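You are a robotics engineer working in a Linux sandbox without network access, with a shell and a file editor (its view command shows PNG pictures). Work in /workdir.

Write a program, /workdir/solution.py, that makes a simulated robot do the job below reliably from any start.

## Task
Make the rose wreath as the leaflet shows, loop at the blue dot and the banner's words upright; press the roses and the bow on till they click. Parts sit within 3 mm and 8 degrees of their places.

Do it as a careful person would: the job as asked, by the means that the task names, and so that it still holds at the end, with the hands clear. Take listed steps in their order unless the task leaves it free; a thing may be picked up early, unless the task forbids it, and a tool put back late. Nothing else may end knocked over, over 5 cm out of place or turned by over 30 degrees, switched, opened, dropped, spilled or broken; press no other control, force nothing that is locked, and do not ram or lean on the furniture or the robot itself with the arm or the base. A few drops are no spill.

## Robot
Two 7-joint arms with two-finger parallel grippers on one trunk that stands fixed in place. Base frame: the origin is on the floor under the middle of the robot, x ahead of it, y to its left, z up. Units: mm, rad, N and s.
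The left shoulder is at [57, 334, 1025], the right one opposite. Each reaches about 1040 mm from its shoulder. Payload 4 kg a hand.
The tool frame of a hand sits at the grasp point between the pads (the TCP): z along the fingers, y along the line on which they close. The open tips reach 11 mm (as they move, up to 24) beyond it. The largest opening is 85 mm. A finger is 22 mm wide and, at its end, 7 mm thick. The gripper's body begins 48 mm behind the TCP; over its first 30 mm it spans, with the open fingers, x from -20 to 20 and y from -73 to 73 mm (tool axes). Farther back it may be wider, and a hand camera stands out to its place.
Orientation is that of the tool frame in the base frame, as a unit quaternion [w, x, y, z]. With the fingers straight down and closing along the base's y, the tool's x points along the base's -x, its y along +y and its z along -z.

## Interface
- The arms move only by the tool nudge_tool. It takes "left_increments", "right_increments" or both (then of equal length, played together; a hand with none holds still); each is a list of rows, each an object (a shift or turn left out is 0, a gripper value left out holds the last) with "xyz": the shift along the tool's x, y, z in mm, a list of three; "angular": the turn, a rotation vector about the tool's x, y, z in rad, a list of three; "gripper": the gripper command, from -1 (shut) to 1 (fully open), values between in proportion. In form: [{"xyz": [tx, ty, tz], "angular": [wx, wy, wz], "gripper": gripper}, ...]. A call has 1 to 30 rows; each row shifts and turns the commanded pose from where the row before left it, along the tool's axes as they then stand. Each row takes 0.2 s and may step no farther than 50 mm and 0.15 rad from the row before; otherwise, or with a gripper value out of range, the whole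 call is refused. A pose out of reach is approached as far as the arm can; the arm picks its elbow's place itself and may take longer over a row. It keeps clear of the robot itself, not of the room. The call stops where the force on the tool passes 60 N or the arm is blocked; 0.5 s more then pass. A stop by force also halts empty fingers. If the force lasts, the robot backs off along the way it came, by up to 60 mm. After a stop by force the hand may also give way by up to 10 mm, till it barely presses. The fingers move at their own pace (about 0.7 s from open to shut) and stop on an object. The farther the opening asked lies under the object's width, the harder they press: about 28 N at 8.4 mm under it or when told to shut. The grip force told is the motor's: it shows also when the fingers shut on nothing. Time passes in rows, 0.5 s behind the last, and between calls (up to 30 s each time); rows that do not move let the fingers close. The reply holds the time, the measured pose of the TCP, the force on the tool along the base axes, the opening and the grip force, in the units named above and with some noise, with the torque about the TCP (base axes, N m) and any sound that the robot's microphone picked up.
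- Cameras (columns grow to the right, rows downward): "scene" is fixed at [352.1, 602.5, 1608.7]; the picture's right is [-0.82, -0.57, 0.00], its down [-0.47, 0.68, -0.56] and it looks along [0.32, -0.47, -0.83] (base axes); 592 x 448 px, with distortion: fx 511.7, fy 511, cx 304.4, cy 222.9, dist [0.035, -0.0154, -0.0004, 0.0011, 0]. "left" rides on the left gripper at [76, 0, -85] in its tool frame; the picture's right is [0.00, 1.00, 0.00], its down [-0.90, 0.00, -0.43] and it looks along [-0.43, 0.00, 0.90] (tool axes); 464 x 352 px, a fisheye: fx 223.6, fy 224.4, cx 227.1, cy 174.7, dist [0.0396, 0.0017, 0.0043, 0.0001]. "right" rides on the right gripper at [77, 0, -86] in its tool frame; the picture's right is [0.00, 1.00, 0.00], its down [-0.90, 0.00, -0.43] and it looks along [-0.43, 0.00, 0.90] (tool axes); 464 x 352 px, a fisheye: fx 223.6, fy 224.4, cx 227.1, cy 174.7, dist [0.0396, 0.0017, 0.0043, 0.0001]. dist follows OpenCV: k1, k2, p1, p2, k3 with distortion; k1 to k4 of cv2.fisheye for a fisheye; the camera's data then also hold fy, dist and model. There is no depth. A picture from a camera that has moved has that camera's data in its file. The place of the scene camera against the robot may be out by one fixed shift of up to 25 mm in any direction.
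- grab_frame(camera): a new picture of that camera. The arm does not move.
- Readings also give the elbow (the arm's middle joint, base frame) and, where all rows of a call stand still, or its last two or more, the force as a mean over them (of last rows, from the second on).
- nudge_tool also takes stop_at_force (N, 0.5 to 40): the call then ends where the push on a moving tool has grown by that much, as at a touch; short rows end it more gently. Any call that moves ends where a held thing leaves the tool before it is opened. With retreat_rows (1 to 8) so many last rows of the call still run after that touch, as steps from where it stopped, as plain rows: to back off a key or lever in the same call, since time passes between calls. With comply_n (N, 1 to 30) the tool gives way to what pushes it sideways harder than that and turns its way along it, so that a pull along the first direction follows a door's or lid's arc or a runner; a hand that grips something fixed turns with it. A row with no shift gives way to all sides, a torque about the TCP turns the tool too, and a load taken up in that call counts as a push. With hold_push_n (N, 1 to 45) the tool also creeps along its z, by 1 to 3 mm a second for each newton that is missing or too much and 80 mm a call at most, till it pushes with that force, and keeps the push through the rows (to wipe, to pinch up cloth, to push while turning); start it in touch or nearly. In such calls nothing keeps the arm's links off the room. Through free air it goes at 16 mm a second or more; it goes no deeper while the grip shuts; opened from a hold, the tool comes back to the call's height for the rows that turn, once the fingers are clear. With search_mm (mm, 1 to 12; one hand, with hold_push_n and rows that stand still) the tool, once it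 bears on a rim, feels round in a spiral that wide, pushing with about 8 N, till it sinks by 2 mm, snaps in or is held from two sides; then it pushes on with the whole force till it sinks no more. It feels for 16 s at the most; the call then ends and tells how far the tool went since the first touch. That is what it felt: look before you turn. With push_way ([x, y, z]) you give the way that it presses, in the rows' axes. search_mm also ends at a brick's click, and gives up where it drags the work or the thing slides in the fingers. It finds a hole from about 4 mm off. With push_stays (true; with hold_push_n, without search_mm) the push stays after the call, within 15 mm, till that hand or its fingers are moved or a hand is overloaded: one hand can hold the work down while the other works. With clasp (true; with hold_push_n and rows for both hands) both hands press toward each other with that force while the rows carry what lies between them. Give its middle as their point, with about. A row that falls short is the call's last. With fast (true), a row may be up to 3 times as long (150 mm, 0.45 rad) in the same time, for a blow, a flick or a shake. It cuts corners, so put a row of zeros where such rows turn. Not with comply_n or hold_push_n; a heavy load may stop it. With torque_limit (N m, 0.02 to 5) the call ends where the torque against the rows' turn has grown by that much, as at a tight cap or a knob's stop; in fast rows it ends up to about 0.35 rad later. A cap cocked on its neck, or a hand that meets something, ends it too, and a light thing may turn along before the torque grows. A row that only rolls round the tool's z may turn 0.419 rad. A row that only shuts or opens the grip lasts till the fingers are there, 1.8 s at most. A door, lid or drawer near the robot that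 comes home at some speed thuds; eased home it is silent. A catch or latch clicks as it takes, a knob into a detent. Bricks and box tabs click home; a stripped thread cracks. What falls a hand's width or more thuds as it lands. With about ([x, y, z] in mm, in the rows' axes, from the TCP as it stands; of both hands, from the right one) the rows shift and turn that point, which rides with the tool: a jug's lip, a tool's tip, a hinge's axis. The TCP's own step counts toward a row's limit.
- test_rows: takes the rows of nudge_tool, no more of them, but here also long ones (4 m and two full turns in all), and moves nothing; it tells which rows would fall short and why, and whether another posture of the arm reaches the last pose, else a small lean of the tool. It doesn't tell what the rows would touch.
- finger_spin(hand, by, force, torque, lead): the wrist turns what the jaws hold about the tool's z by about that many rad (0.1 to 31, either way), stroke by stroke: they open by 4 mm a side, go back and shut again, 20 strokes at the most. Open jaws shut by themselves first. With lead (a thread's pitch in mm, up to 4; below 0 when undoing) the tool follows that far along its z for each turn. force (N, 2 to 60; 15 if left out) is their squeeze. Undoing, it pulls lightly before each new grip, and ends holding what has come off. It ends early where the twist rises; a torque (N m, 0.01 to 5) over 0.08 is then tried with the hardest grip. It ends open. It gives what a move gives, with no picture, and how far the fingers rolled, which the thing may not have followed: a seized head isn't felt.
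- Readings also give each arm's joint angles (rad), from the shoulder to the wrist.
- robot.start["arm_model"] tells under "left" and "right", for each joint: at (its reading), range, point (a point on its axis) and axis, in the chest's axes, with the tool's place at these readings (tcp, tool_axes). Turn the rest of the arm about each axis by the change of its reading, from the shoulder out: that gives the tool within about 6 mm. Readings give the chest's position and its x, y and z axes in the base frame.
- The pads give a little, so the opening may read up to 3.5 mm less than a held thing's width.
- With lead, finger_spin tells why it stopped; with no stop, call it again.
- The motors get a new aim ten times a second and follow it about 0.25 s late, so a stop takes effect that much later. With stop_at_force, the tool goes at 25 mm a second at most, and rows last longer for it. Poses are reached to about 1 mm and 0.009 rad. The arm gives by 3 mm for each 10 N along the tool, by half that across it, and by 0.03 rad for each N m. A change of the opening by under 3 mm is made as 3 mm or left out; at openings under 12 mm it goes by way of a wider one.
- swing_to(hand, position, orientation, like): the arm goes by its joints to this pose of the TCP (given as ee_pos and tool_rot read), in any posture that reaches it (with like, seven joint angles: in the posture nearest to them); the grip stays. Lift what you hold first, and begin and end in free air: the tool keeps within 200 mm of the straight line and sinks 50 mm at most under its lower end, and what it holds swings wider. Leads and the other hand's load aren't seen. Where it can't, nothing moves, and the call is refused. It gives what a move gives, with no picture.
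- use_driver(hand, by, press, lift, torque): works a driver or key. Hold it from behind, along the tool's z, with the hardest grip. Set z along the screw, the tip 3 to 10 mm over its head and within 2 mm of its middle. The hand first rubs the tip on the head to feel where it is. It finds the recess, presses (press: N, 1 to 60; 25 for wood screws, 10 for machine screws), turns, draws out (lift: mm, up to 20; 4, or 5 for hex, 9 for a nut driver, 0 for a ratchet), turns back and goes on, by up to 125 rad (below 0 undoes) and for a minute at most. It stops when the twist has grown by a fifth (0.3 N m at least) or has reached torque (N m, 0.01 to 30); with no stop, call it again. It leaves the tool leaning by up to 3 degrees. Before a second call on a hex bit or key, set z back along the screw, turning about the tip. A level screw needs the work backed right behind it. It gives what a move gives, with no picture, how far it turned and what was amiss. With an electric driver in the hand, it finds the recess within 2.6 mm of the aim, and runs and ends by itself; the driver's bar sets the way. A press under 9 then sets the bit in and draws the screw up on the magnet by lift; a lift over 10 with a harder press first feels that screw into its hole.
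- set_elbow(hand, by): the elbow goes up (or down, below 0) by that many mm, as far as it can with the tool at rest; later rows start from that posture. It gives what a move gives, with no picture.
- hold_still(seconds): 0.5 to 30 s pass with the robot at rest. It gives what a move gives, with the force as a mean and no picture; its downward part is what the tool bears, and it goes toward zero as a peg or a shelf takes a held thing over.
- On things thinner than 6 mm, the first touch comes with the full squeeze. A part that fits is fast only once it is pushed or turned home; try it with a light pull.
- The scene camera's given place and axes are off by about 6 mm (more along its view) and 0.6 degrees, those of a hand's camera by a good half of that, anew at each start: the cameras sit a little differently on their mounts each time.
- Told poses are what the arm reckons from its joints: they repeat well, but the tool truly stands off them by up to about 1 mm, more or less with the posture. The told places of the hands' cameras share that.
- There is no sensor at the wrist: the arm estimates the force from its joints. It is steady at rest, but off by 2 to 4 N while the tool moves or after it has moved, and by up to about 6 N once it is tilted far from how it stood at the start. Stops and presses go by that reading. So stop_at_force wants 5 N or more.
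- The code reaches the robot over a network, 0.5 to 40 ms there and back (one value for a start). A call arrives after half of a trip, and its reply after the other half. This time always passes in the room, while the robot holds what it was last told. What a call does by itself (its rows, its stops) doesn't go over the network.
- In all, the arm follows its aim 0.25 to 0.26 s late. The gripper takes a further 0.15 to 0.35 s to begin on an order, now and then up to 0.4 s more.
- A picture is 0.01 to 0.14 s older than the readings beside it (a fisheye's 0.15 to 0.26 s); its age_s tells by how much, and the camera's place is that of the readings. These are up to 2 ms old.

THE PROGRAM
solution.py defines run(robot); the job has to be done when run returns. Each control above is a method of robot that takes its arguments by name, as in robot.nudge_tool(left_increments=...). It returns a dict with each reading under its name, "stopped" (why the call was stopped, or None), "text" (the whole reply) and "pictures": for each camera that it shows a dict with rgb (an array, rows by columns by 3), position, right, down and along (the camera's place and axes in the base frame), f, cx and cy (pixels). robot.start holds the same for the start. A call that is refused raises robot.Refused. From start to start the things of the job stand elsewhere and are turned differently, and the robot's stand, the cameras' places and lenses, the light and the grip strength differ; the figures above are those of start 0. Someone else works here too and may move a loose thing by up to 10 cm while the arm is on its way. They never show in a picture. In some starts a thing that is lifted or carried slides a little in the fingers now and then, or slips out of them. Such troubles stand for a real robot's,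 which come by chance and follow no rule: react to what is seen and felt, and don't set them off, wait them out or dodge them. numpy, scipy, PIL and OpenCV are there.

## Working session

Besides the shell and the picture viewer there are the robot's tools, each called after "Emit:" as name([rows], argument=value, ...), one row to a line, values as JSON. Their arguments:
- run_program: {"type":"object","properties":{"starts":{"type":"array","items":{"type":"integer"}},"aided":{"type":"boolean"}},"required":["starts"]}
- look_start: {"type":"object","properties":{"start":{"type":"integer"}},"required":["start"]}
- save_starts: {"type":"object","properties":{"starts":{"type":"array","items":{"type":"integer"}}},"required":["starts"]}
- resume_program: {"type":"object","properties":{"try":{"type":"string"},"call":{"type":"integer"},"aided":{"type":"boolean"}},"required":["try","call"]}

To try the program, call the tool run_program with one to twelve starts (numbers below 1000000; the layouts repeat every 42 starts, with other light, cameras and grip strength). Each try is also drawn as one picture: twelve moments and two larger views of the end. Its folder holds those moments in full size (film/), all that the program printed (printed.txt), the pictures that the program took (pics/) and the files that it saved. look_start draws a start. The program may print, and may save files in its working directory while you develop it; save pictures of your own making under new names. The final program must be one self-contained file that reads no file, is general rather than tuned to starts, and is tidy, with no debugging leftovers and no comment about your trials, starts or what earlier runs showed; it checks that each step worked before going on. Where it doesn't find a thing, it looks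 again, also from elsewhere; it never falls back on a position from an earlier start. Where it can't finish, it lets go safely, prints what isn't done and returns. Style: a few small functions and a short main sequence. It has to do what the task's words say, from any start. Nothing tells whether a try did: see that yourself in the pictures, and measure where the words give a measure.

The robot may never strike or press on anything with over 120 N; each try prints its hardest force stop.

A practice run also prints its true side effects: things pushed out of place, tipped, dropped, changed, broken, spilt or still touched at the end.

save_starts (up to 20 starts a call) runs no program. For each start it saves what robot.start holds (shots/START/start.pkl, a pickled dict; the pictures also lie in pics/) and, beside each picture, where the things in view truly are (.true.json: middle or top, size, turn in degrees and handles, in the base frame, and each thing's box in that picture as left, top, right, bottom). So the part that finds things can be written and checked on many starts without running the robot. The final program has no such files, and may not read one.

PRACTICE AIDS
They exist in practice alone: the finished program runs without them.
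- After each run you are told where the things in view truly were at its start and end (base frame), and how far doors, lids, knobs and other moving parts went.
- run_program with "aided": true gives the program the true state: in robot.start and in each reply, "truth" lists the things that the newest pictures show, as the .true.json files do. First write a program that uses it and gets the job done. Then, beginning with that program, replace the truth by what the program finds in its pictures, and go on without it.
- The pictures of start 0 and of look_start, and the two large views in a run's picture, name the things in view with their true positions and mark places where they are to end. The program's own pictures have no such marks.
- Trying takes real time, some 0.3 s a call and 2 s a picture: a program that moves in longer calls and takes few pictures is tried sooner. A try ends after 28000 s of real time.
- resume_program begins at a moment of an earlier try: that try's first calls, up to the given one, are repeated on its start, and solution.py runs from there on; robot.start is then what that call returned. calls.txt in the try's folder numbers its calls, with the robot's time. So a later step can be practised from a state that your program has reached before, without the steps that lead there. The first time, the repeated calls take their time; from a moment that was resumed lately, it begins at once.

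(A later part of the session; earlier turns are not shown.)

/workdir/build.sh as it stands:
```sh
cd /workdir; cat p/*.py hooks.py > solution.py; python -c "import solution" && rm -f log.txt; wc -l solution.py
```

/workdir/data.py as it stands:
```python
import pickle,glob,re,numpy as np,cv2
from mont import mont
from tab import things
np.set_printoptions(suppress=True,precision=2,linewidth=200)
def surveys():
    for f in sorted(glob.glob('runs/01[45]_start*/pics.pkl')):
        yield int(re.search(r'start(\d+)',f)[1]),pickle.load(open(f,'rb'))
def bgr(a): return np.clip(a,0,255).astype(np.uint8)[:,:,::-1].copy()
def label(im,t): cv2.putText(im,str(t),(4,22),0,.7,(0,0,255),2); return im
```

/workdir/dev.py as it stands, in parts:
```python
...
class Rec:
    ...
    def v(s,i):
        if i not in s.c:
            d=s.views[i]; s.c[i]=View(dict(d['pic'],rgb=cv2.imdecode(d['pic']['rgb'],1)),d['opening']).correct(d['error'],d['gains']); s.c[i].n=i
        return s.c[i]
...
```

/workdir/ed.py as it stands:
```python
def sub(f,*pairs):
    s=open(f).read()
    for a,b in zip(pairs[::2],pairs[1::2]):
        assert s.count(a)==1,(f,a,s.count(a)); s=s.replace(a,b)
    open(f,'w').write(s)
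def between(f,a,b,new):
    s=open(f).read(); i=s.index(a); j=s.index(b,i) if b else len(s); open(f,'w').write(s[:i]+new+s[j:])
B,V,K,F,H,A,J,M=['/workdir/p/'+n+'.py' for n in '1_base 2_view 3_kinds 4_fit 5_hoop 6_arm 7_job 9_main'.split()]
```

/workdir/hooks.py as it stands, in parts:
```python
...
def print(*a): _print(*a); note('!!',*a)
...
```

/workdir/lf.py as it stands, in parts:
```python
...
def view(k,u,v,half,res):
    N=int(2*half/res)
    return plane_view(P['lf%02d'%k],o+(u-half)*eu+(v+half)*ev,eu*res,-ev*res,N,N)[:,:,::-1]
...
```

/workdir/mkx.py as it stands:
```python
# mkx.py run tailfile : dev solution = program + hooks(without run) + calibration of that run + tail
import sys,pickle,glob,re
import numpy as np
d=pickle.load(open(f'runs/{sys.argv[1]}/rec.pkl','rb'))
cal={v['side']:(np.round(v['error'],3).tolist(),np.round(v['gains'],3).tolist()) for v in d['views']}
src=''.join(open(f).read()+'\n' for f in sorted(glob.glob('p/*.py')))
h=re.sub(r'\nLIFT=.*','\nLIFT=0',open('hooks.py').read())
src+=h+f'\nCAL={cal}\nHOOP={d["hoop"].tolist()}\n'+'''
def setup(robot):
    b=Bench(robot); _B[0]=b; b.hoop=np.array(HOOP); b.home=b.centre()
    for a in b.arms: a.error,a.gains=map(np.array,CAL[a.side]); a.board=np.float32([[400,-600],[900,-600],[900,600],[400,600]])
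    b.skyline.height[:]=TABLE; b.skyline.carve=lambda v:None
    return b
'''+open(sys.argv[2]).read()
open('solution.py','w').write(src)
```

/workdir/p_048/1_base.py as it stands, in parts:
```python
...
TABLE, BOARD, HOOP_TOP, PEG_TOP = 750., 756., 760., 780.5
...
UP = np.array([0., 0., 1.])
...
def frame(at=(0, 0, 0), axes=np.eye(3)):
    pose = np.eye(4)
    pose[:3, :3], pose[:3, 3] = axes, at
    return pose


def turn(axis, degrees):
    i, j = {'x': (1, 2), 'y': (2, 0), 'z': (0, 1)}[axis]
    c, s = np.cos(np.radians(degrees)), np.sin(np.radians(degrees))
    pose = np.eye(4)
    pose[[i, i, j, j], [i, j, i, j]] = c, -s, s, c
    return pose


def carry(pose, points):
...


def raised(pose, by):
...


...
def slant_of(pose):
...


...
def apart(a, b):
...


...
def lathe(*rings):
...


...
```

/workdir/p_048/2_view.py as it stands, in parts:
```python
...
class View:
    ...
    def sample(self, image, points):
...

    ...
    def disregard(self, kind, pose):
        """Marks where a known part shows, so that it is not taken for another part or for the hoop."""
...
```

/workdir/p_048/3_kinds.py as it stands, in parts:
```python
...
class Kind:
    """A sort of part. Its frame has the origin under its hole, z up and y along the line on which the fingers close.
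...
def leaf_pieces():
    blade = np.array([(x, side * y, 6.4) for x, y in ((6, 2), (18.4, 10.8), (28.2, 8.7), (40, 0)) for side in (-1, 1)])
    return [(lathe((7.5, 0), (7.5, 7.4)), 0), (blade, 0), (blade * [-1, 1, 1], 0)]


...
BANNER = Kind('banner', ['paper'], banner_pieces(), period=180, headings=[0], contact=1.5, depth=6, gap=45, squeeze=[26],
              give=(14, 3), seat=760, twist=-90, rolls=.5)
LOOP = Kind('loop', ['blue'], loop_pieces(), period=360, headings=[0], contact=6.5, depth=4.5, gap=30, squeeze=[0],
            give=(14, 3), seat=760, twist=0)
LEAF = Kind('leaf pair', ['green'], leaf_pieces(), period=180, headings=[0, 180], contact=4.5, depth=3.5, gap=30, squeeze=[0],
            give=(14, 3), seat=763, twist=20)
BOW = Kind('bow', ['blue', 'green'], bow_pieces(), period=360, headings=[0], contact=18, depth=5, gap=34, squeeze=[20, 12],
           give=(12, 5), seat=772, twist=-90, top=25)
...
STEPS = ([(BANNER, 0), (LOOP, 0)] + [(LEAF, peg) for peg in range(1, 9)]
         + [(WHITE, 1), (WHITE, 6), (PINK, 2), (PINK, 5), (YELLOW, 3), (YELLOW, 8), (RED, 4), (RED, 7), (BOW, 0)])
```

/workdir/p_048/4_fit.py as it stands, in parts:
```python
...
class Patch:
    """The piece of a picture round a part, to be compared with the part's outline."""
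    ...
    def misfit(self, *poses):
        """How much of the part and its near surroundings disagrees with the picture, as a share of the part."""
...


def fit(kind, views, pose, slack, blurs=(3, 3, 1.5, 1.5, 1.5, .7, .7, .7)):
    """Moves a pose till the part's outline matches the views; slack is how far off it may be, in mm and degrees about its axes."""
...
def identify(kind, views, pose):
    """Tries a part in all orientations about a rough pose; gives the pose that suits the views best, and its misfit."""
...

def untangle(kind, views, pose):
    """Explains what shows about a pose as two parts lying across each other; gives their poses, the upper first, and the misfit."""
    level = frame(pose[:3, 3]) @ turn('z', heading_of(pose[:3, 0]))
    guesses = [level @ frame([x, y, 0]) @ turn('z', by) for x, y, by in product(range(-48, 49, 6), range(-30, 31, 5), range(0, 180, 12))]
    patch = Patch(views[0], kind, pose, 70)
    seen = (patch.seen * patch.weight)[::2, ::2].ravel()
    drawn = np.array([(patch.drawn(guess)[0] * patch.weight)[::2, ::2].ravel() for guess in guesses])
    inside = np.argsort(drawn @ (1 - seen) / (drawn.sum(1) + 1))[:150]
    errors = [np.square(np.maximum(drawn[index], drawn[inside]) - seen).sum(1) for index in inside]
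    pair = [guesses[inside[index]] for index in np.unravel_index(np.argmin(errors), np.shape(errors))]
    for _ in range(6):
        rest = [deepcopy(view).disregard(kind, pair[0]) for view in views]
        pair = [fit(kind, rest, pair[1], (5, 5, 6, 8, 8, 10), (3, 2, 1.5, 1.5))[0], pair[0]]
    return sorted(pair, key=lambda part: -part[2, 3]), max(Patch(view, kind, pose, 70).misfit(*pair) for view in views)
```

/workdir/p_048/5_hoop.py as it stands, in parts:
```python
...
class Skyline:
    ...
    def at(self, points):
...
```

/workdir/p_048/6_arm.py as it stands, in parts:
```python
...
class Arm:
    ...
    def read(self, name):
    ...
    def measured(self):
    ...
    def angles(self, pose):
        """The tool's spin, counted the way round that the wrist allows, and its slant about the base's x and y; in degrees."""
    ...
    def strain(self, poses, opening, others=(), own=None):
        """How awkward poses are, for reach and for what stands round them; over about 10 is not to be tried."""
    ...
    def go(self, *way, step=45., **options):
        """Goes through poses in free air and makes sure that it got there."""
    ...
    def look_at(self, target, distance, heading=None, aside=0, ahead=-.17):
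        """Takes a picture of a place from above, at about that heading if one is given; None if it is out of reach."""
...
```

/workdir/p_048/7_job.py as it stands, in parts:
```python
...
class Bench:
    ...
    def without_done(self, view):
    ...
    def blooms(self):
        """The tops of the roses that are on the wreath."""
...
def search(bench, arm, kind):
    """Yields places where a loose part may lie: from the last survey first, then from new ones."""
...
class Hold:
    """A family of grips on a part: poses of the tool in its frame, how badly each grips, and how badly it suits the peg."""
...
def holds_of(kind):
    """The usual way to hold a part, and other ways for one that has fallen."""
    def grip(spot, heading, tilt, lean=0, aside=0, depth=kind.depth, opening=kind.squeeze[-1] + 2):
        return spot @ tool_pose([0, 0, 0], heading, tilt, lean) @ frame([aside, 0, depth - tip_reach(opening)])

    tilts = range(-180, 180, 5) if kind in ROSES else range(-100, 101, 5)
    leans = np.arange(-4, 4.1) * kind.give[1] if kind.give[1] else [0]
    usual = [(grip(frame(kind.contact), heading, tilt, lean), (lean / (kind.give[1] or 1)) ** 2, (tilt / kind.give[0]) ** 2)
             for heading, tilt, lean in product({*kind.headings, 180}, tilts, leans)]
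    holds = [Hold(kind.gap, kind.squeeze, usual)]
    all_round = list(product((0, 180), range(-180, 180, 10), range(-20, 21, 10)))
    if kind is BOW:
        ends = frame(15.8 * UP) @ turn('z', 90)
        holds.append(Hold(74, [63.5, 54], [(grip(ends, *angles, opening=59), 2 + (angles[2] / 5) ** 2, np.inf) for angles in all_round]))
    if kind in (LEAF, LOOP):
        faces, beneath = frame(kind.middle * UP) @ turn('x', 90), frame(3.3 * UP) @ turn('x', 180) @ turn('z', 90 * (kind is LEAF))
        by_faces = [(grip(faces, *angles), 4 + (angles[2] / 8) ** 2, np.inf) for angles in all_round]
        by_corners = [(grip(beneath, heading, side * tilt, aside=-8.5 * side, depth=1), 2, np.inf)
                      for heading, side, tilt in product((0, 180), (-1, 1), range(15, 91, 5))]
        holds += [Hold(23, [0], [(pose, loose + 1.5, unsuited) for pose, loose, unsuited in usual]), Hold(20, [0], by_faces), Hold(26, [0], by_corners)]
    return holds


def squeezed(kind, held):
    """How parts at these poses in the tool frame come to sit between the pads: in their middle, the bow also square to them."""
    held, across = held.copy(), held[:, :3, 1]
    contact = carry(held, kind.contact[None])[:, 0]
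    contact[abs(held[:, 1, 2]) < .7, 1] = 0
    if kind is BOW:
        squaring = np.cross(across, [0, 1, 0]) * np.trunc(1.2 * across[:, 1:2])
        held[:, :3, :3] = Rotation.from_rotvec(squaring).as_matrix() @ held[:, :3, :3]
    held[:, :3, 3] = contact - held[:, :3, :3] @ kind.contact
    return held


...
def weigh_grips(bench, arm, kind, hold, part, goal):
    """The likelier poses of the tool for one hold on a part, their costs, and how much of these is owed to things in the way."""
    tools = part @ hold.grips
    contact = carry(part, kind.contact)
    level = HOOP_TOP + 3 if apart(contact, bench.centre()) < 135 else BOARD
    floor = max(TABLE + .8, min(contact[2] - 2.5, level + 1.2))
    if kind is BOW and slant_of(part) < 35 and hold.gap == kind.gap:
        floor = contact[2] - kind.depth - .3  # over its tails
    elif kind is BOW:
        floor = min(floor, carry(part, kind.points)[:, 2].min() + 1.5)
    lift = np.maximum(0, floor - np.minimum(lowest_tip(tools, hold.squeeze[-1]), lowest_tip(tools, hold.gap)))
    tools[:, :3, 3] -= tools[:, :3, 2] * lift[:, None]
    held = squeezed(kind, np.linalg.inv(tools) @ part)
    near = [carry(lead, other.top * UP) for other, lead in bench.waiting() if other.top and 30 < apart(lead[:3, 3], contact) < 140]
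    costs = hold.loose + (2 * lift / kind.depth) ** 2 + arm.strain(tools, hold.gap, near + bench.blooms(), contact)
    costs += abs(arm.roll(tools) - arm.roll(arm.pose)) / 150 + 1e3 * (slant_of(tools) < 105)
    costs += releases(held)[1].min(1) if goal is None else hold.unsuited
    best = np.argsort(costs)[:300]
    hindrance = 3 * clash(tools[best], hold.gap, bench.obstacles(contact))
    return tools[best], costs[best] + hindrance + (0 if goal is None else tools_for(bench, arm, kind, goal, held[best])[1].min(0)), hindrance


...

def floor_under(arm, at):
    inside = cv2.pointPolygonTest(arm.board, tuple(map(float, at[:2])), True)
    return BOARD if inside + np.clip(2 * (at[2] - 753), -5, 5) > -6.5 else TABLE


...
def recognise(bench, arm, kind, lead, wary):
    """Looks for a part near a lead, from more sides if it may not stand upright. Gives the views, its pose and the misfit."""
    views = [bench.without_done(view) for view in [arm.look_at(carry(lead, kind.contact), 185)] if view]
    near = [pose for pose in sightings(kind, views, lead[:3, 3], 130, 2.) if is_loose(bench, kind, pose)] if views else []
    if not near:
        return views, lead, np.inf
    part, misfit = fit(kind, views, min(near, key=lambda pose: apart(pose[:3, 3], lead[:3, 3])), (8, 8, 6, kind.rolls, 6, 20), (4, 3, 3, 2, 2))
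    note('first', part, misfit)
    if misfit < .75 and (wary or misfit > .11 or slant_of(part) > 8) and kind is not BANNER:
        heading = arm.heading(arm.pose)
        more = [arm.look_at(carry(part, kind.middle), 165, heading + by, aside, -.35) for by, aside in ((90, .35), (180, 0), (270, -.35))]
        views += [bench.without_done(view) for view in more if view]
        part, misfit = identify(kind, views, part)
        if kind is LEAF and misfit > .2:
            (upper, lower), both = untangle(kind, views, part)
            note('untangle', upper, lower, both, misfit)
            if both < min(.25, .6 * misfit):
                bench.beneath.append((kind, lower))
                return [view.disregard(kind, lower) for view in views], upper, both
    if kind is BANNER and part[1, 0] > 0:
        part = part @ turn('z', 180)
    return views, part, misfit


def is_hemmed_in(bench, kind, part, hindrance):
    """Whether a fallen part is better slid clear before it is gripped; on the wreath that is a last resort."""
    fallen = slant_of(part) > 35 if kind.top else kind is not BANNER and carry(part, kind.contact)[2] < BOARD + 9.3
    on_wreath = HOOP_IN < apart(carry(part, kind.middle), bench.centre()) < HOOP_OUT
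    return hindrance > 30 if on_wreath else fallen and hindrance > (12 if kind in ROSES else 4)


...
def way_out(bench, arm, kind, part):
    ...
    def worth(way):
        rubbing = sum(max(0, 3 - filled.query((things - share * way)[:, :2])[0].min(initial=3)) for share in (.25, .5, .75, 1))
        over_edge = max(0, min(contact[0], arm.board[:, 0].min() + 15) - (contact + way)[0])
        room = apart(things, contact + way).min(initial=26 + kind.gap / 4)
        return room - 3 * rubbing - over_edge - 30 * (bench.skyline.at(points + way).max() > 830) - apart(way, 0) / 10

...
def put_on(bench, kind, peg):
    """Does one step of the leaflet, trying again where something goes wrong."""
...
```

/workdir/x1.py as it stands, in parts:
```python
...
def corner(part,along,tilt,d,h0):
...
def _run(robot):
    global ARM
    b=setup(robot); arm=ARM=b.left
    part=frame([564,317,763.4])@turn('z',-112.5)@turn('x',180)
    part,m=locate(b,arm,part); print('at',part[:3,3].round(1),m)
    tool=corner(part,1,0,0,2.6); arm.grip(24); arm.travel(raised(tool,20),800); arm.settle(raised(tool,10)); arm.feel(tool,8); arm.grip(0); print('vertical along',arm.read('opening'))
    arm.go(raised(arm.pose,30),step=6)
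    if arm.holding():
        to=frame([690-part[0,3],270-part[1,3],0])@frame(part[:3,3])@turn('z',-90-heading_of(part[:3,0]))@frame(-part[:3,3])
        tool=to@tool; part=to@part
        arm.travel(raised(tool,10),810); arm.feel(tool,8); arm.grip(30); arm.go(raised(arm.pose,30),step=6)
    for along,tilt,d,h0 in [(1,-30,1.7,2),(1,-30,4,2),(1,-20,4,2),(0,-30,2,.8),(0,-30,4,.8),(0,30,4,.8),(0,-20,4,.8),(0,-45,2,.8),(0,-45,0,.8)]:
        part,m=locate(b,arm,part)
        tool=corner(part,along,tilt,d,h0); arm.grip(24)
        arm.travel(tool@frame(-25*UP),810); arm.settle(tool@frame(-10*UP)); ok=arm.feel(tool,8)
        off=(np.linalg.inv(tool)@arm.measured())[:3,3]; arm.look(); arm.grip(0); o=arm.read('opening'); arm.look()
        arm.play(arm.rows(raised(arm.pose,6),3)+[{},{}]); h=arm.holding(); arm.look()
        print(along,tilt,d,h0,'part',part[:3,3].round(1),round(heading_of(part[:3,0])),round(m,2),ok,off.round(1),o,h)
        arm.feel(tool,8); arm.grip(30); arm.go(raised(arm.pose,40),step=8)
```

View /workdir/v/a.png

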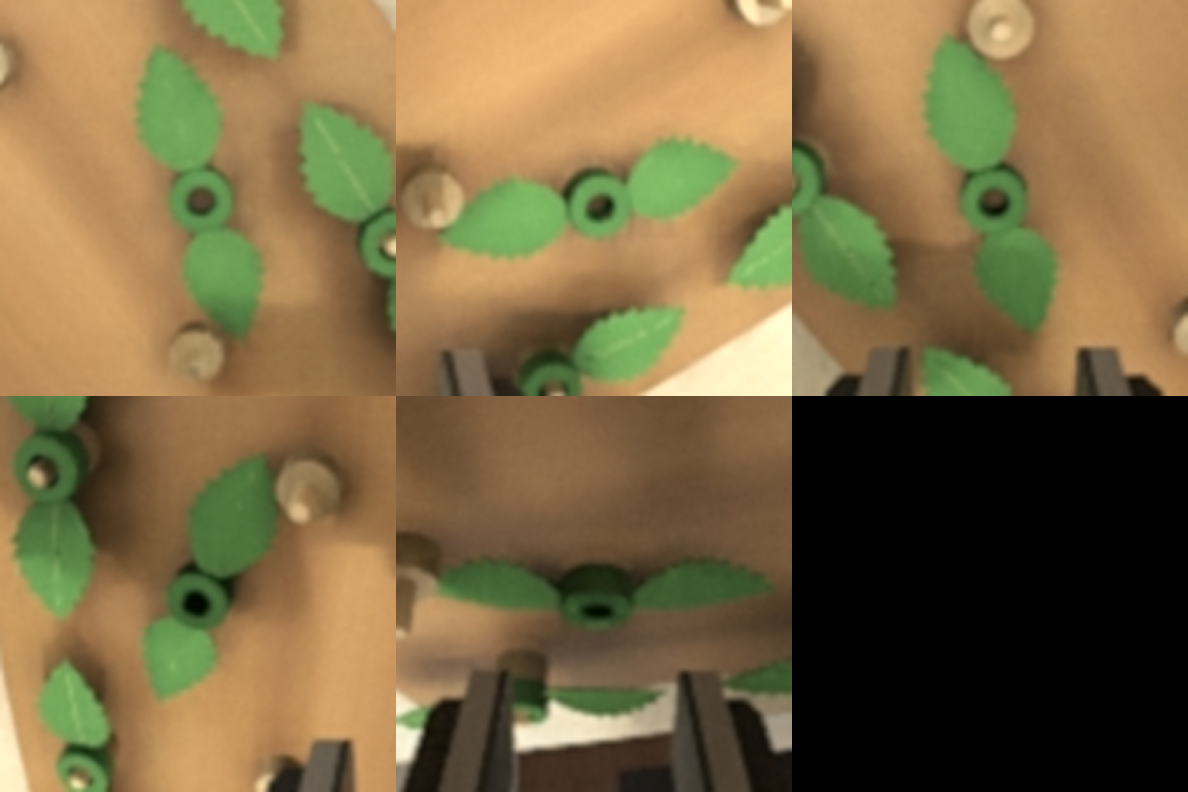

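```bash
cd /workdir && cat > t45.py <<'EOF'
from dev import *
def note(*a): pass
def mk(z0,z1,h,w=0):
    blade=np.array([(x,side*y,z0+(z1-z0)*(x-6)/34+w*y/10) for x,y in ((6,2),(18.4,10.8),(28.2,8.7),(40,0)) for side in (-1,1)])
    return Kind('leaf pair',['green'],[(lathe((7.5,0),(7.5,h)),0),(blade,0),(blade*[-1,1,1],0)],period=180,headings=[0,180],contact=4.5,depth=3.5,gap=30,squeeze=[0],give=(14,3),seat=763,twist=20)
S=[]
for run in ('049_start19','049_start26','049_start18'):
    R=Rec(run)
    for fn,k,vs,pose,slack,r,c in R.fits:
        if fn=='examine' and k=='leaf pair' and len(vs)>=5 and r[1]<.12 and slack[3]>1: S.append(([R.v(i) for i in vs],r[0]))
print(len(S)); up=[s for s in S if slant_of(s[1])<20][:6]; dn=[s for s in S if slant_of(s[1])>160][::3][:6]; print(len(up),len(dn))
for z0,z1,h in [(6.4,6.4,7.4),(5,7,7.4),(4,8,7.4),(3,8,7.4),(3,9,7.4),(4,7,7.4),(3,7,7.4),(2,8,7.4),(4,8,8),(3,8,8),(3,7,6.5),(3,8,6.5)]:
    k=mk(z0,z1,h); o=[]
    for G in (up,dn):
        e=[];z=[]
        for vs,p in G:
            q,_=fit(k,vs,p,(5,5,8,6,6,10),(1.5,1.5,.7,.7,.7)); e.append(np.mean([Patch(v,k,q).misfit(q) for v in vs])); z.append(q[2,3])
        o+=[round(np.mean(e),4),np.round(z,1)]
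    print(z0,z1,h,*o,flush=True)
EOF
python t45.py
```

```text
32
6 4
6.4 6.4 7.4 0.059 [754.3 753.5 762.4 755.2 754.3 754.4] 0.061 [763.4 763.7 763.2 757.6]
5 7 7.4 0.056 [754.5 753.6 762.6 755.4 754.5 754.7] 0.0576 [763.1 763.4 762.9 757.4]
4 8 7.4 0.0571 [754.4 753.6 762.5 755.2 754.4 754.6] 0.0597 [763.2 763.3 762.9 757.3]
3 8 7.4 0.0577 [754.8 754.1 762.8 755.6 754.7 754.9] 0.065 [762.7 762.9 762.5 756.9]
3 9 7.4 0.0608 [754.3 753.5 762.4 755.1 754.3 754.5] 0.0669 [763.1 763.2 762.9 757.3]
4 7 7.4 0.0552 [754.9 754.  763.  755.7 754.8 755. ] 0.0597 [762.7 762.9 762.6 756.9]
3 7 7.4 0.0556 [755.2 754.5 763.3 756.1 755.2 755.4] 0.0647 [762.3 762.5 762.1 756.5]
2 8 7.4 0.0594 [755.2 754.3 763.2 756.  755.1 755.4] 0.072 [762.2 762.4 762.  756.5]
4 8 8 0.0562 [754.4 753.5 762.5 755.1 754.3 754.5] 0.0613 [763.2 763.3 763.  757.3]
3 8 8 0.0572 [754.7 753.9 762.7 755.5 754.6 754.9] 0.0669 [762.7 762.9 762.5 757. ]
3 7 6.5 0.0566 [755.3 754.5 763.4 756.1 755.3 755.5] 0.0621 [762.3 762.5 762.1 756.4]
3 8 6.5 0.0592 [754.9 754.  762.9 755.7 754.8 755.1] 0.0628 [762.7 762.8 762.4 756.8]
```

```bash
cd /workdir && python - <<'EOF'
from ed import *
sub(K,"blade = np.array([(x, side * y, 6.4) for","blade = np.array([(x, side * y, 4 + x / 13) for")
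s=open('x1.py').read()
s=s.replace("tool=corner(part,1,0,0,2.6)","tool=corner(part,0,0,0,1.2)").replace("'vertical along'","'vertical'")
s=s.replace("[(1,-30,1.7,2),(1,-30,4,2),(1,-20,4,2),(0,-30,2,.8),(0,-30,4,.8),(0,30,4,.8),(0,-20,4,.8),(0,-45,2,.8),(0,-45,0,.8)]","[(0,-15,6,1),(0,-20,4,1),(0,-30,2,1),(0,-30,4,1),(0,30,4,1),(0,-30,6,1),(0,-45,2,1),(0,-45,0,1),(0,-30,0,1),(0,45,2,1),(0,-30,-1.5,1)]")
open('x1.py','w').write(s)
EOF
python mkx.py 049_start19 x1.py
```

```text
(no output)
```

Emit:
resume_program(try="049_start19", call=540)

```text
start 19: the program ran to its end; ended at 1148 s after 184 calls; force stops 0; side effects: none; picture: runs/051_start19/film.png
truly, at the start (base frame, mm): wreath hoop middle [623.0, -47.0, 765.0], turned -91.0 degrees; greeting banner middle [740.0, 244.0, 769.0], turned -93.0 degrees; hanging loop middle [641.0, 160.0, 769.0], turned 177.0 degrees; leaf pair middle [535.0, 348.0, 768.0], turned -93.0 degrees; leaf pair middle [530.0, 256.0, 768.0], turned -93.0 degrees; leaf pair middle [525.0, 164.0, 768.0], turned -93.0 degrees; leaf pair middle [593.0, 344.0, 768.0], turned -93.0 degrees; leaf pair middle [588.0, 252.0, 768.0], turned -93.0 degrees; leaf pair middle [583.0, 161.0, 768.0], turned -93.0 degrees; leaf pair middle [651.0, 341.0, 768.0], turned -93.0 degrees; leaf pair middle [646.0, 249.0, 768.0], turned -93.0 degrees; wreath rose middle [672.0, -344.0, 774.0], turned -65.0 degrees; wreath rose middle [543.0, -211.0, 774.0], turned -23.0 degrees; wreath rose middle [749.0, -362.0, 774.0], turned 30.0 degrees; wreath rose middle [562.0, -512.0, 765.0], turned -156.0 degrees; wreath rose middle [595.0, -382.0, 774.0], turned 84.0 degrees
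truly, at the end (base frame, mm): wreath hoop middle [553.0, -12.0, 765.0], turned -92.0 degrees; greeting banner middle [570.0, -12.0, 761.0], turned -92.0 degrees; hanging loop middle [665.0, -15.0, 765.0], turned -90.0 degrees; leaf pair middle [533.0, 351.0, 768.0], turned -94.0 degrees; leaf pair middle [528.0, 259.0, 768.0], turned -94.0 degrees; leaf pair middle [522.0, 168.0, 768.0], turned -94.0 degrees; leaf pair middle [690.0, 269.0, 760.0], turned 91.0 degrees; leaf pair middle [626.0, 45.0, 767.0], turned -121.0 degrees; leaf pair middle [580.0, 164.0, 768.0], turned -94.0 degrees; leaf pair middle [509.0, 70.0, 767.0], turned -41.0 degrees; leaf pair middle [572.0, 79.0, 767.0], turned 99.0 degrees; wreath rose middle [672.0, -344.0, 774.0], turned -65.0 degrees; wreath rose middle [543.0, -211.0, 774.0], turned -23.0 degrees; wreath rose middle [749.0, -362.0, 774.0], turned 30.0 degrees; wreath rose middle [562.0, -512.0, 765.0], turned -156.0 degrees; wreath rose middle [595.0, -382.0, 774.0], turned 84.0 degrees
at [564.9 316.9 763.4] 0.055084143
vertical 16.0
0 -15 6 1 part [690.7 269.8 763.4] 90 0.06 True [-0.2  0.1  0.8] 16.0 True
0 -20 4 1 part [690.7 270.1 763.4] 90 0.06 True [0.2 0.1 0.3] 16.0 True
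0 -30 2 1 part [690.7 270.7 763.4] 91 0.06 True [0.4 0.4 1.1] 16.0 True
0 -30 4 1 part [690.3 270.1 763.4] 90 0.06 True [0.1 0.  0.5] 16.0 True
0 30 4 1 part [690.1 270.3 763.4] 90 0.06 True [-0.  -0.6  0.3] 16.0 True
0 -30 6 1 part [690.3 270.1 763.4] 91 0.06 True [0.1 0.  0.1] 16.0 True
0 -45 2 1 part [690.5 269.5 763.4] 90 0.06 True [-0.2 -0.   0.3] 16.0 True
0 -45 0 1 part [690.5 269.9 763.4] 90 0.06 True [ 0.4 -0.3  0.1] 16.0 True
0 -30 0 1 part [690.5 269.8 763.4] 90 0.06 True [ 0.2 -0.3 -0.1] 16.0 True
0 45 2 1 part [690.7 269.7 763.4] 90 0.06 True [-0.4 -0.1  0.2] 16.0 True
0 -30 -1.5 1 part [690.5 269.7 763.4] 90 0.06 True [0.2 0.3 0.2] 16.0 True
```

```bash
cd /workdir && python - <<'EOF'
from ed import *
between(J,"    all_round = list(","    return holds\n",'''    if kind is BOW:
        ends = frame(15.8 * UP) @ turn('z', 90)
        all_round = product((0, 180), range(-180, 180, 10), range(-20, 21, 10))
        holds.append(Hold(74, [63.5, 54], [(grip(ends, *angles, opening=59), 2 + (angles[2] / 5) ** 2, np.inf) for angles in all_round]))
    if kind in (LEAF, LOOP):
        narrow = [(pose, loose + 1, unsuited) for pose, loose, unsuited in usual]
        for over, heading, side, tilt, lean in product((0, 180), (0, 180), (-1, 1), range(20, 46, 5), leans):
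            corner = frame(kind.middle * UP) @ turn('x', over) @ turn('z', heading) @ frame([-3 * side, 0, 1 - kind.middle[2]])
            narrow.append((grip(corner, 0, side * tilt, lean, -11 * side, 0), 1 + (lean / kind.give[1]) ** 2, (tilt / kind.give[0]) ** 2))
        holds.append(Hold(23, [0], narrow))
''')
sub(J,"    contact[abs(held[:, 1, 2]) < .7, 1] = 0\n","    contact[:, 1] = 0\n",
"costs = hold.loose + (2 * lift / kind.depth) ** 2 + arm.strain(tools, hold.gap, near + bench.blooms(), contact)\n",
"costs = hold.loose + (2 * lift / kind.depth) ** 2 + 40 * np.maximum(0, lift / kind.depth - .7)\n    costs += arm.strain(tools, hold.gap, near + bench.blooms(), contact)\n",
"    return hindrance > 30 if on_wreath else fallen and hindrance > (12 if kind in ROSES else 4)\n",
"    on_edge = kind in (LEAF, LOOP) and abs(part[2, 1]) > .3\n    return hindrance > 30 if on_wreath else fallen and (on_edge or hindrance > (12 if kind in ROSES else 4))\n",
"        room = apart(things, contact + way).min(initial=26 + kind.gap / 4)\n",
"        room = apart(things, contact + way).min(initial=min(26 + kind.gap / 4, 8 + abs(inside_board(arm, contact + way))))\n",
'''def floor_under(arm, at):
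    inside = cv2.pointPolygonTest(arm.board, tuple(map(float, at[:2])), True)
    return BOARD if inside + np.clip''','''def inside_board(arm, at):
    """How far inside the board's edge a place lies; below 0 outside."""
    return cv2.pointPolygonTest(arm.board, tuple(map(float, at[:2])), True)


def floor_under(arm, at):
    return BOARD if inside_board(arm, at) + np.clip''')
EOF
grep -n "def between" -A8 ed.py; grep -n "holds.append(Hold(23" -A3 p/7_job.py; sh build.sh
```

```text
6:def between(f,a,b,new):
7-    s=open(f).read(); i=s.index(a); j=s.index(b,i) if b else len(s); open(f,'w').write(s[:i]+new+s[j:])
8-B,V,K,F,H,A,J,M=['/workdir/p/'+n+'.py' for n in '1_base 2_view 3_kinds 4_fit 5_hoop 6_arm 7_job 9_main'.split()]
220:        holds.append(Hold(23, [0], narrow))
221-    return holds
222-
223-
1575 solution.py
```

```bash
cd /workdir && python - <<'EOF'
s=open('mkx.py').read()
s=s.replace("import sys,pickle,glob,re","import sys,pickle,glob,re,zlib,base64")
s=s.replace("src+=h+f'\\nCAL=","sky=base64.b64encode(zlib.compress(pickle.dumps(d['sky'].astype(np.int16))))\nsrc+=h+f'\\nimport zlib,base64\\nSKY={sky}\\nCAL=")
s=s.replace("b.skyline.height[:]=TABLE;","b.skyline.height=pickle.loads(zlib.decompress(base64.b64decode(SKY)))*1.; b.drawn_to=1e3;")
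s=s.replace("+open(sys.argv[2]).read()","+open(sys.argv[2]).read()+'\\n'+' '.join(sys.argv[3:])+'\\n'")
open('mkx.py','w').write(s)
EOF
cat > x2.py <<'EOF'
def _run(robot):
    b=setup(robot); b.done=STEPS[:N0]; kind=STEPS[N0][0]; arm=b.right if kind.top else b.left
    b.home=np.r_[HOME,HOOP_TOP] if HOME else b.home
    arm.pose=arm.measured(); arm.grip(40); arm.go(raised(arm.pose,30))
    next(search(b,arm,kind)); arm.leads={}; first=next(search(b,arm,kind)); arm.leads[kind].insert(0,first)
    arm.leads[kind].insert(0,frame([*LEAD,TABLE]))
    for k,p in STEPS[N0:N1]: put_on(b,k,p)
HOME=None
EOF
python mkx.py 049_start19 x2.py 'N0,N1,LEAD,HOME=5,6,(564,317),(623,-47)'
```

```text
(no output)
```

Emit:
resume_program(try="049_start19", call=540)

```text
start 19: the program ran to its end; ended at 992 s after 59 calls; force stops 0; side effects: none; picture: runs/052_start19/film.png
truly, at the start (base frame, mm): wreath hoop middle [623.0, -47.0, 765.0], turned -91.0 degrees; greeting banner middle [740.0, 244.0, 769.0], turned -93.0 degrees; hanging loop middle [641.0, 160.0, 769.0], turned 177.0 degrees; leaf pair middle [535.0, 348.0, 768.0], turned -93.0 degrees; leaf pair middle [530.0, 256.0, 768.0], turned -93.0 degrees; leaf pair middle [525.0, 164.0, 768.0], turned -93.0 degrees; leaf pair middle [593.0, 344.0, 768.0], turned -93.0 degrees; leaf pair middle [588.0, 252.0, 768.0], turned -93.0 degrees; leaf pair middle [583.0, 161.0, 768.0], turned -93.0 degrees; leaf pair middle [651.0, 341.0, 768.0], turned -93.0 degrees; leaf pair middle [646.0, 249.0, 768.0], turned -93.0 degrees; wreath rose middle [672.0, -344.0, 774.0], turned -65.0 degrees; wreath rose middle [543.0, -211.0, 774.0], turned -23.0 degrees; wreath rose middle [749.0, -362.0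, 774.0], turned 30.0 degrees; wreath rose middle [562.0, -512.0, 765.0], turned -156.0 degrees; wreath rose middle [595.0, -382.0, 774.0], turned 84.0 degrees
truly, at the end (base frame, mm): wreath hoop middle [553.0, -12.0, 765.0], turned -92.0 degrees; greeting banner middle [570.0, -12.0, 761.0], turned -92.0 degrees; hanging loop middle [665.0, -15.0, 765.0], turned -90.0 degrees; leaf pair middle [533.0, 351.0, 768.0], turned -94.0 degrees; leaf pair middle [528.0, 259.0, 768.0], turned -94.0 degrees; leaf pair middle [522.0, 168.0, 768.0], turned -94.0 degrees; leaf pair middle [466.0, 23.0, 767.0], turned 177.0 degrees; leaf pair middle [626.0, 45.0, 767.0], turned -121.0 degrees; leaf pair middle [580.0, 164.0, 768.0], turned -94.0 degrees; leaf pair middle [509.0, 70.0, 767.0], turned -41.0 degrees; leaf pair middle [572.0, 80.0, 767.0], turned 99.0 degrees; wreath rose middle [672.0, -344.0, 774.0], turned -65.0 degrees; wreath rose middle [543.0, -211.0, 774.0], turned -23.0 degrees; wreath rose middle [749.0, -362.0, 774.0], turned 30.0 degrees; wreath rose middle [562.0, -512.0, 765.0], turned -156.0 degrees; wreath rose middle [595.0, -382.0, 774.0], turned 84.0 degrees
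```

```bash
cd /workdir && cat > pl.sh <<'EOF'
# pl.sh run [skip]: short log
grep -h "plan\|drag \|set down\|gripped\|!!\|=====\|poor" /workdir/runs/$1/log.txt | cut -c1-130 | sed 's/the left arm was stopped: //; s/the right arm was stopped: //; s/; the commanded.*//; s/plan leaf pair/plan/' | awk -v n=${2:-0} 'NR>n'
EOF
sh pl.sh 052_start19
```

```text
c11 ===== leaf pair 4 t 930.60
c14 plan <565.3 317.6 755.2|67.6 -3.9 0.4> 0.07 True 1.08 0.00 23 [247.6 0.0 0.0]
c16 plan <565.4 318.2 756.0|67.8 -0.0 -0.0> 0.10 True 1.17 0.16 23 [247.8 0.0 0.0]
c22 gripped 16.00 30.50
```

```bash
cd /workdir && cat > t46.py <<'EOF'
from dev import *
def note(*a): pass
def vein(view,pose):
    x=np.r_[np.arange(-31,-10,1.5),np.arange(11,32,1.5)]; y=np.arange(-5,5.1,.5)
    P=np.stack(np.broadcast_arrays(x[:,None],y,4+abs(x[:,None])/13),-1)
    P=carry(pose,P); red=np.log(view.sample(view.raw,P)[...,0]+10); ok=view.sample(view.open,P).min(1)>.9
    out=[]
    for h in (x<0,x>0):
        if (ok&h).sum()>5:
            m=red[ok&h].mean(0); out.append((m[6:15]-np.maximum(m[2:11],m[10:19])).max())
    return out
rows=[]
for run in sorted(glob.glob('runs/04[789]_*'))+sorted(glob.glob('runs/045_*'))[:6]:
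    R=Rec(run[5:]); n=0
    for fn,k,vs,pose,slack,r,c in R.fits:
        if fn=='examine' and k=='leaf pair' and r[1]<.15 and slack[3]>1 and (len(vs)>=4 or n<2) and abs(slant_of(r[0])-90)>75:
            n+=len(vs)<4; V=[R.v(i) for i in vs]; v=[vein(w,r[0]) for w in V[:4]]
            print(run[5:],c,int(slant_of(r[0])),round(r[0][2,3]),'%.2f'%np.median(sum(v,[])),np.round(v[0],2),len(vs)); R.c={}
EOF
python t46.py > o1.txt; awk '{print ($3>90?"down":"up"), $5}' o1.txt | sort -k1,1 -k2,2n | awk '{a[$1]=a[$1]" "$2} END{for(k in a) print k, a[k]}'; awk '$3<90 && $5<.05' o1.txt
```

```text
down  -0.01 -0.00 -0.00 -0.00 -0.00 -0.00 0.00 0.00 0.00 0.00 0.00 0.00 0.00 0.00 0.00 0.00 0.00 0.00 0.00 0.00 0.00 0.00 0.00 0.00 0.00 0.01 0.01 0.01 0.01 0.01 0.01 0.01 0.01 0.01 0.01 0.01 0.01 0.01 0.01 0.01 0.01 0.01 0.01 0.01 0.02
up  0.00 0.00 0.01 0.01 0.04 0.06 0.07 0.07 0.07 0.07 0.08 0.08 0.08 0.08 0.08 0.08 0.08 0.08 0.08 0.08 0.08 0.08 0.08 0.09 0.09 0.09 0.09 0.09 0.09 0.09 0.09 0.09 0.09 0.09 0.09 0.09 0.09 0.09 0.09 0.09 0.09 0.09 0.09 0.10 0.10 0.10 0.10 0.10 0.10 0.10 0.10 0.10 0.10 0.10 0.11 0.11 0.11 0.11 0.11 0.11 0.12 0.12 0.12 0.12 0.12 0.12 0.12 0.12 0.12 0.12 0.12 0.13 0.14 0.14 0.14 0.15 0.15 0.15 0.16 0.16 0.17 0.19 0.19
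048_start18 118 0 761 0.04 [-0.    0.06] 2
048_start18 479 0 750 0.01 [0.02 0.01] 2
048_start18 847 12 752 0.01 [0.01 0.03] 5
048_start18 868 9 752 0.00 [0.05 0.01] 5
048_start19 265 3 752 0.00 [0.   0.01] 2
```

```bash
cd /workdir && python - <<'EOF'
from ed import *
sub(F,"def untangle(",'''def by_its_vein(views, leaf):
    """The pose of a leaf pair that lies about flat, turned over if its pale veins, which show on the upper side only, say so."""
    blades = np.array([[[(side * x, y, 4 + x / 13) for y in np.arange(-4, 4.1, .5)] for x in range(11, 32)] for side in (-1, 1)])
    across = np.concatenate([np.log(view.sample(view.raw[..., 0], carry(leaf, blades)) + 10).mean(1) for view in views])
    veined = np.median((across[:, 4:-4] - np.maximum(across[:, :-8], across[:, 8:])).max(1)) > .035
    middle = frame(5.7 * UP)
    note('vein', (across[:, 4:-4] - np.maximum(across[:, :-8], across[:, 8:])).max(1) * 100, slant_of(leaf))
    if slant_of(leaf) > 145 if veined else slant_of(leaf) < 35 and (leaf @ middle)[2, 3] < BOARD + 10.5:
        return fit(LEAF, views, leaf @ middle @ turn('x', 180) @ np.linalg.inv(middle), (3, 3, 3, 6, 6, 6))[0]
    return leaf


def untangle(''')
between(J,"    if misfit < .75 and (wary","    if kind is BANNER and part[1, 0]",'''    fallen = slant_of(part) > 8 or kind in (LOOP, LEAF) and part[2, 3] < BOARD + 3.5
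    if misfit < .75 and (wary or fallen or misfit > .11) and kind is not BANNER:
        heading = arm.heading(arm.pose)
        more = [arm.look_at(carry(part, kind.middle), 165, heading + by, aside, -.35) for by, aside in ((90, .35), (180, 0), (270, -.35))]
        views += [bench.without_done(view) for view in more if view]
        part, misfit = identify(kind, views, part)
        if kind is LEAF and misfit > .2:
            (upper, lower), both = untangle(kind, views, part)
            note('untangle', upper, lower, both, misfit)
            if both < min(.25, .6 * misfit):
                bench.beneath.append((kind, lower))
                views, part, misfit = [view.disregard(kind, lower) for view in views], upper, both
        if kind is LEAF:
            part = by_its_vein(views, part)
''')
EOF
python mkx.py 049_start19 x2.py 'N0,N1,LEAD,HOME=5,6,(564,317),(623,-47)'
```

```text
(no output)
```

Emit:
resume_program(try="049_start19", call=540)

```text
start 19: the program ran to its end; ended at 1051 s after 80 calls; force stops 0; side effects: none; picture: runs/053_start19/film.png
truly, at the start (base frame, mm): wreath hoop middle [623.0, -47.0, 765.0], turned -91.0 degrees; greeting banner middle [740.0, 244.0, 769.0], turned -93.0 degrees; hanging loop middle [641.0, 160.0, 769.0], turned 177.0 degrees; leaf pair middle [535.0, 348.0, 768.0], turned -93.0 degrees; leaf pair middle [530.0, 256.0, 768.0], turned -93.0 degrees; leaf pair middle [525.0, 164.0, 768.0], turned -93.0 degrees; leaf pair middle [593.0, 344.0, 768.0], turned -93.0 degrees; leaf pair middle [588.0, 252.0, 768.0], turned -93.0 degrees; leaf pair middle [583.0, 161.0, 768.0], turned -93.0 degrees; leaf pair middle [651.0, 341.0, 768.0], turned -93.0 degrees; leaf pair middle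 [646.0, 249.0, 768.0], turned -93.0 degrees; wreath rose middle [672.0, -344.0, 774.0], turned -65.0 degrees; wreath rose middle [543.0, -211.0, 774.0], turned -23.0 degrees; wreath rose middle [749.0, -362.0, 774.0], turned 30.0 degrees; wreath rose middle [562.0, -512.0, 765.0], turned -156.0 degrees; wreath rose middle [595.0, -382.0, 774.0], turned 84.0 degrees
truly, at the end (base frame, mm): wreath hoop middle [553.0, -12.0, 765.0], turned -92.0 degrees; greeting banner middle [569.0, -11.0, 761.0], turned -92.0 degrees; hanging loop middle [664.0, -15.0, 765.0], turned -90.0 degrees; leaf pair middle [533.0, 351.0, 768.0], turned -95.0 degrees; leaf pair middle [528.0, 259.0, 768.0], turned -94.0 degrees; leaf pair middle [522.0, 168.0, 768.0], turned -94.0 degrees; leaf pair middle [466.0, 23.0, 767.0], turned 178.0 degrees; leaf pair middle [626.0, 45.0, 767.0], turned -121.0 degrees; leaf pair middle [580.0, 164.0, 768.0], turned -94.0 degrees; leaf pair middle [509.0, 71.0, 767.0], turned -42.0 degrees; leaf pair middle [572.0, 80.0, 767.0], turned 99.0 degrees; wreath rose middle [672.0, -344.0, 774.0], turned -65.0 degrees; wreath rose middle [543.0, -211.0, 774.0], turned -23.0 degrees; wreath rose middle [749.0, -362.0, 774.0], turned 30.0 degrees; wreath rose middle [562.0, -512.0, 765.0], turned -156.0 degrees; wreath rose middle [595.0, -382.0, 774.0], turned 84.0 degrees
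```

```bash
cd /workdir && sed -i 's/\\|poor"/\\|poor\\|vein"/' pl.sh; sh pl.sh 053_start19
```

```text
c11 ===== leaf pair 4 t 930.60
c21 vein [0.1 1.6 2.3 1.0 0.7 0.7 1.1 0.6] 177.48
c21 plan <565.0 317.0 762.8|67.6 0.2 -177.5> 0.06 False 27.34 0.00 23 [67.6 32.4 -13.3]
c23 plan <564.8 317.1 763.1|67.5 0.0 180.0> 0.08 False 26.97 0.00 23 [67.5 32.3 -13.4]
c29 gripped 16.00 30.90
c30 set down <674.1 296.9 792.0|5.9 70.5 -28.9> [220.2 36.8 -62.4]
c45 vein [8.1 8.6 7.2 5.9 8.9 11.8 9.3 10.0] 0.86
c45 plan <649.3 292.5 754.2|-142.8 0.0 0.9> 0.05 True 0.62 0.00 30 [217.2 0.0 0.0]
c47 plan <649.3 292.6 755.9|-142.6 0.0 0.0> 0.09 True 0.01 0.00 30 [217.4 0.0 0.0]
c52 gripped 16.00 30.80
```

```bash
cd /workdir && sh build.sh
```

```text
1590 solution.py
```

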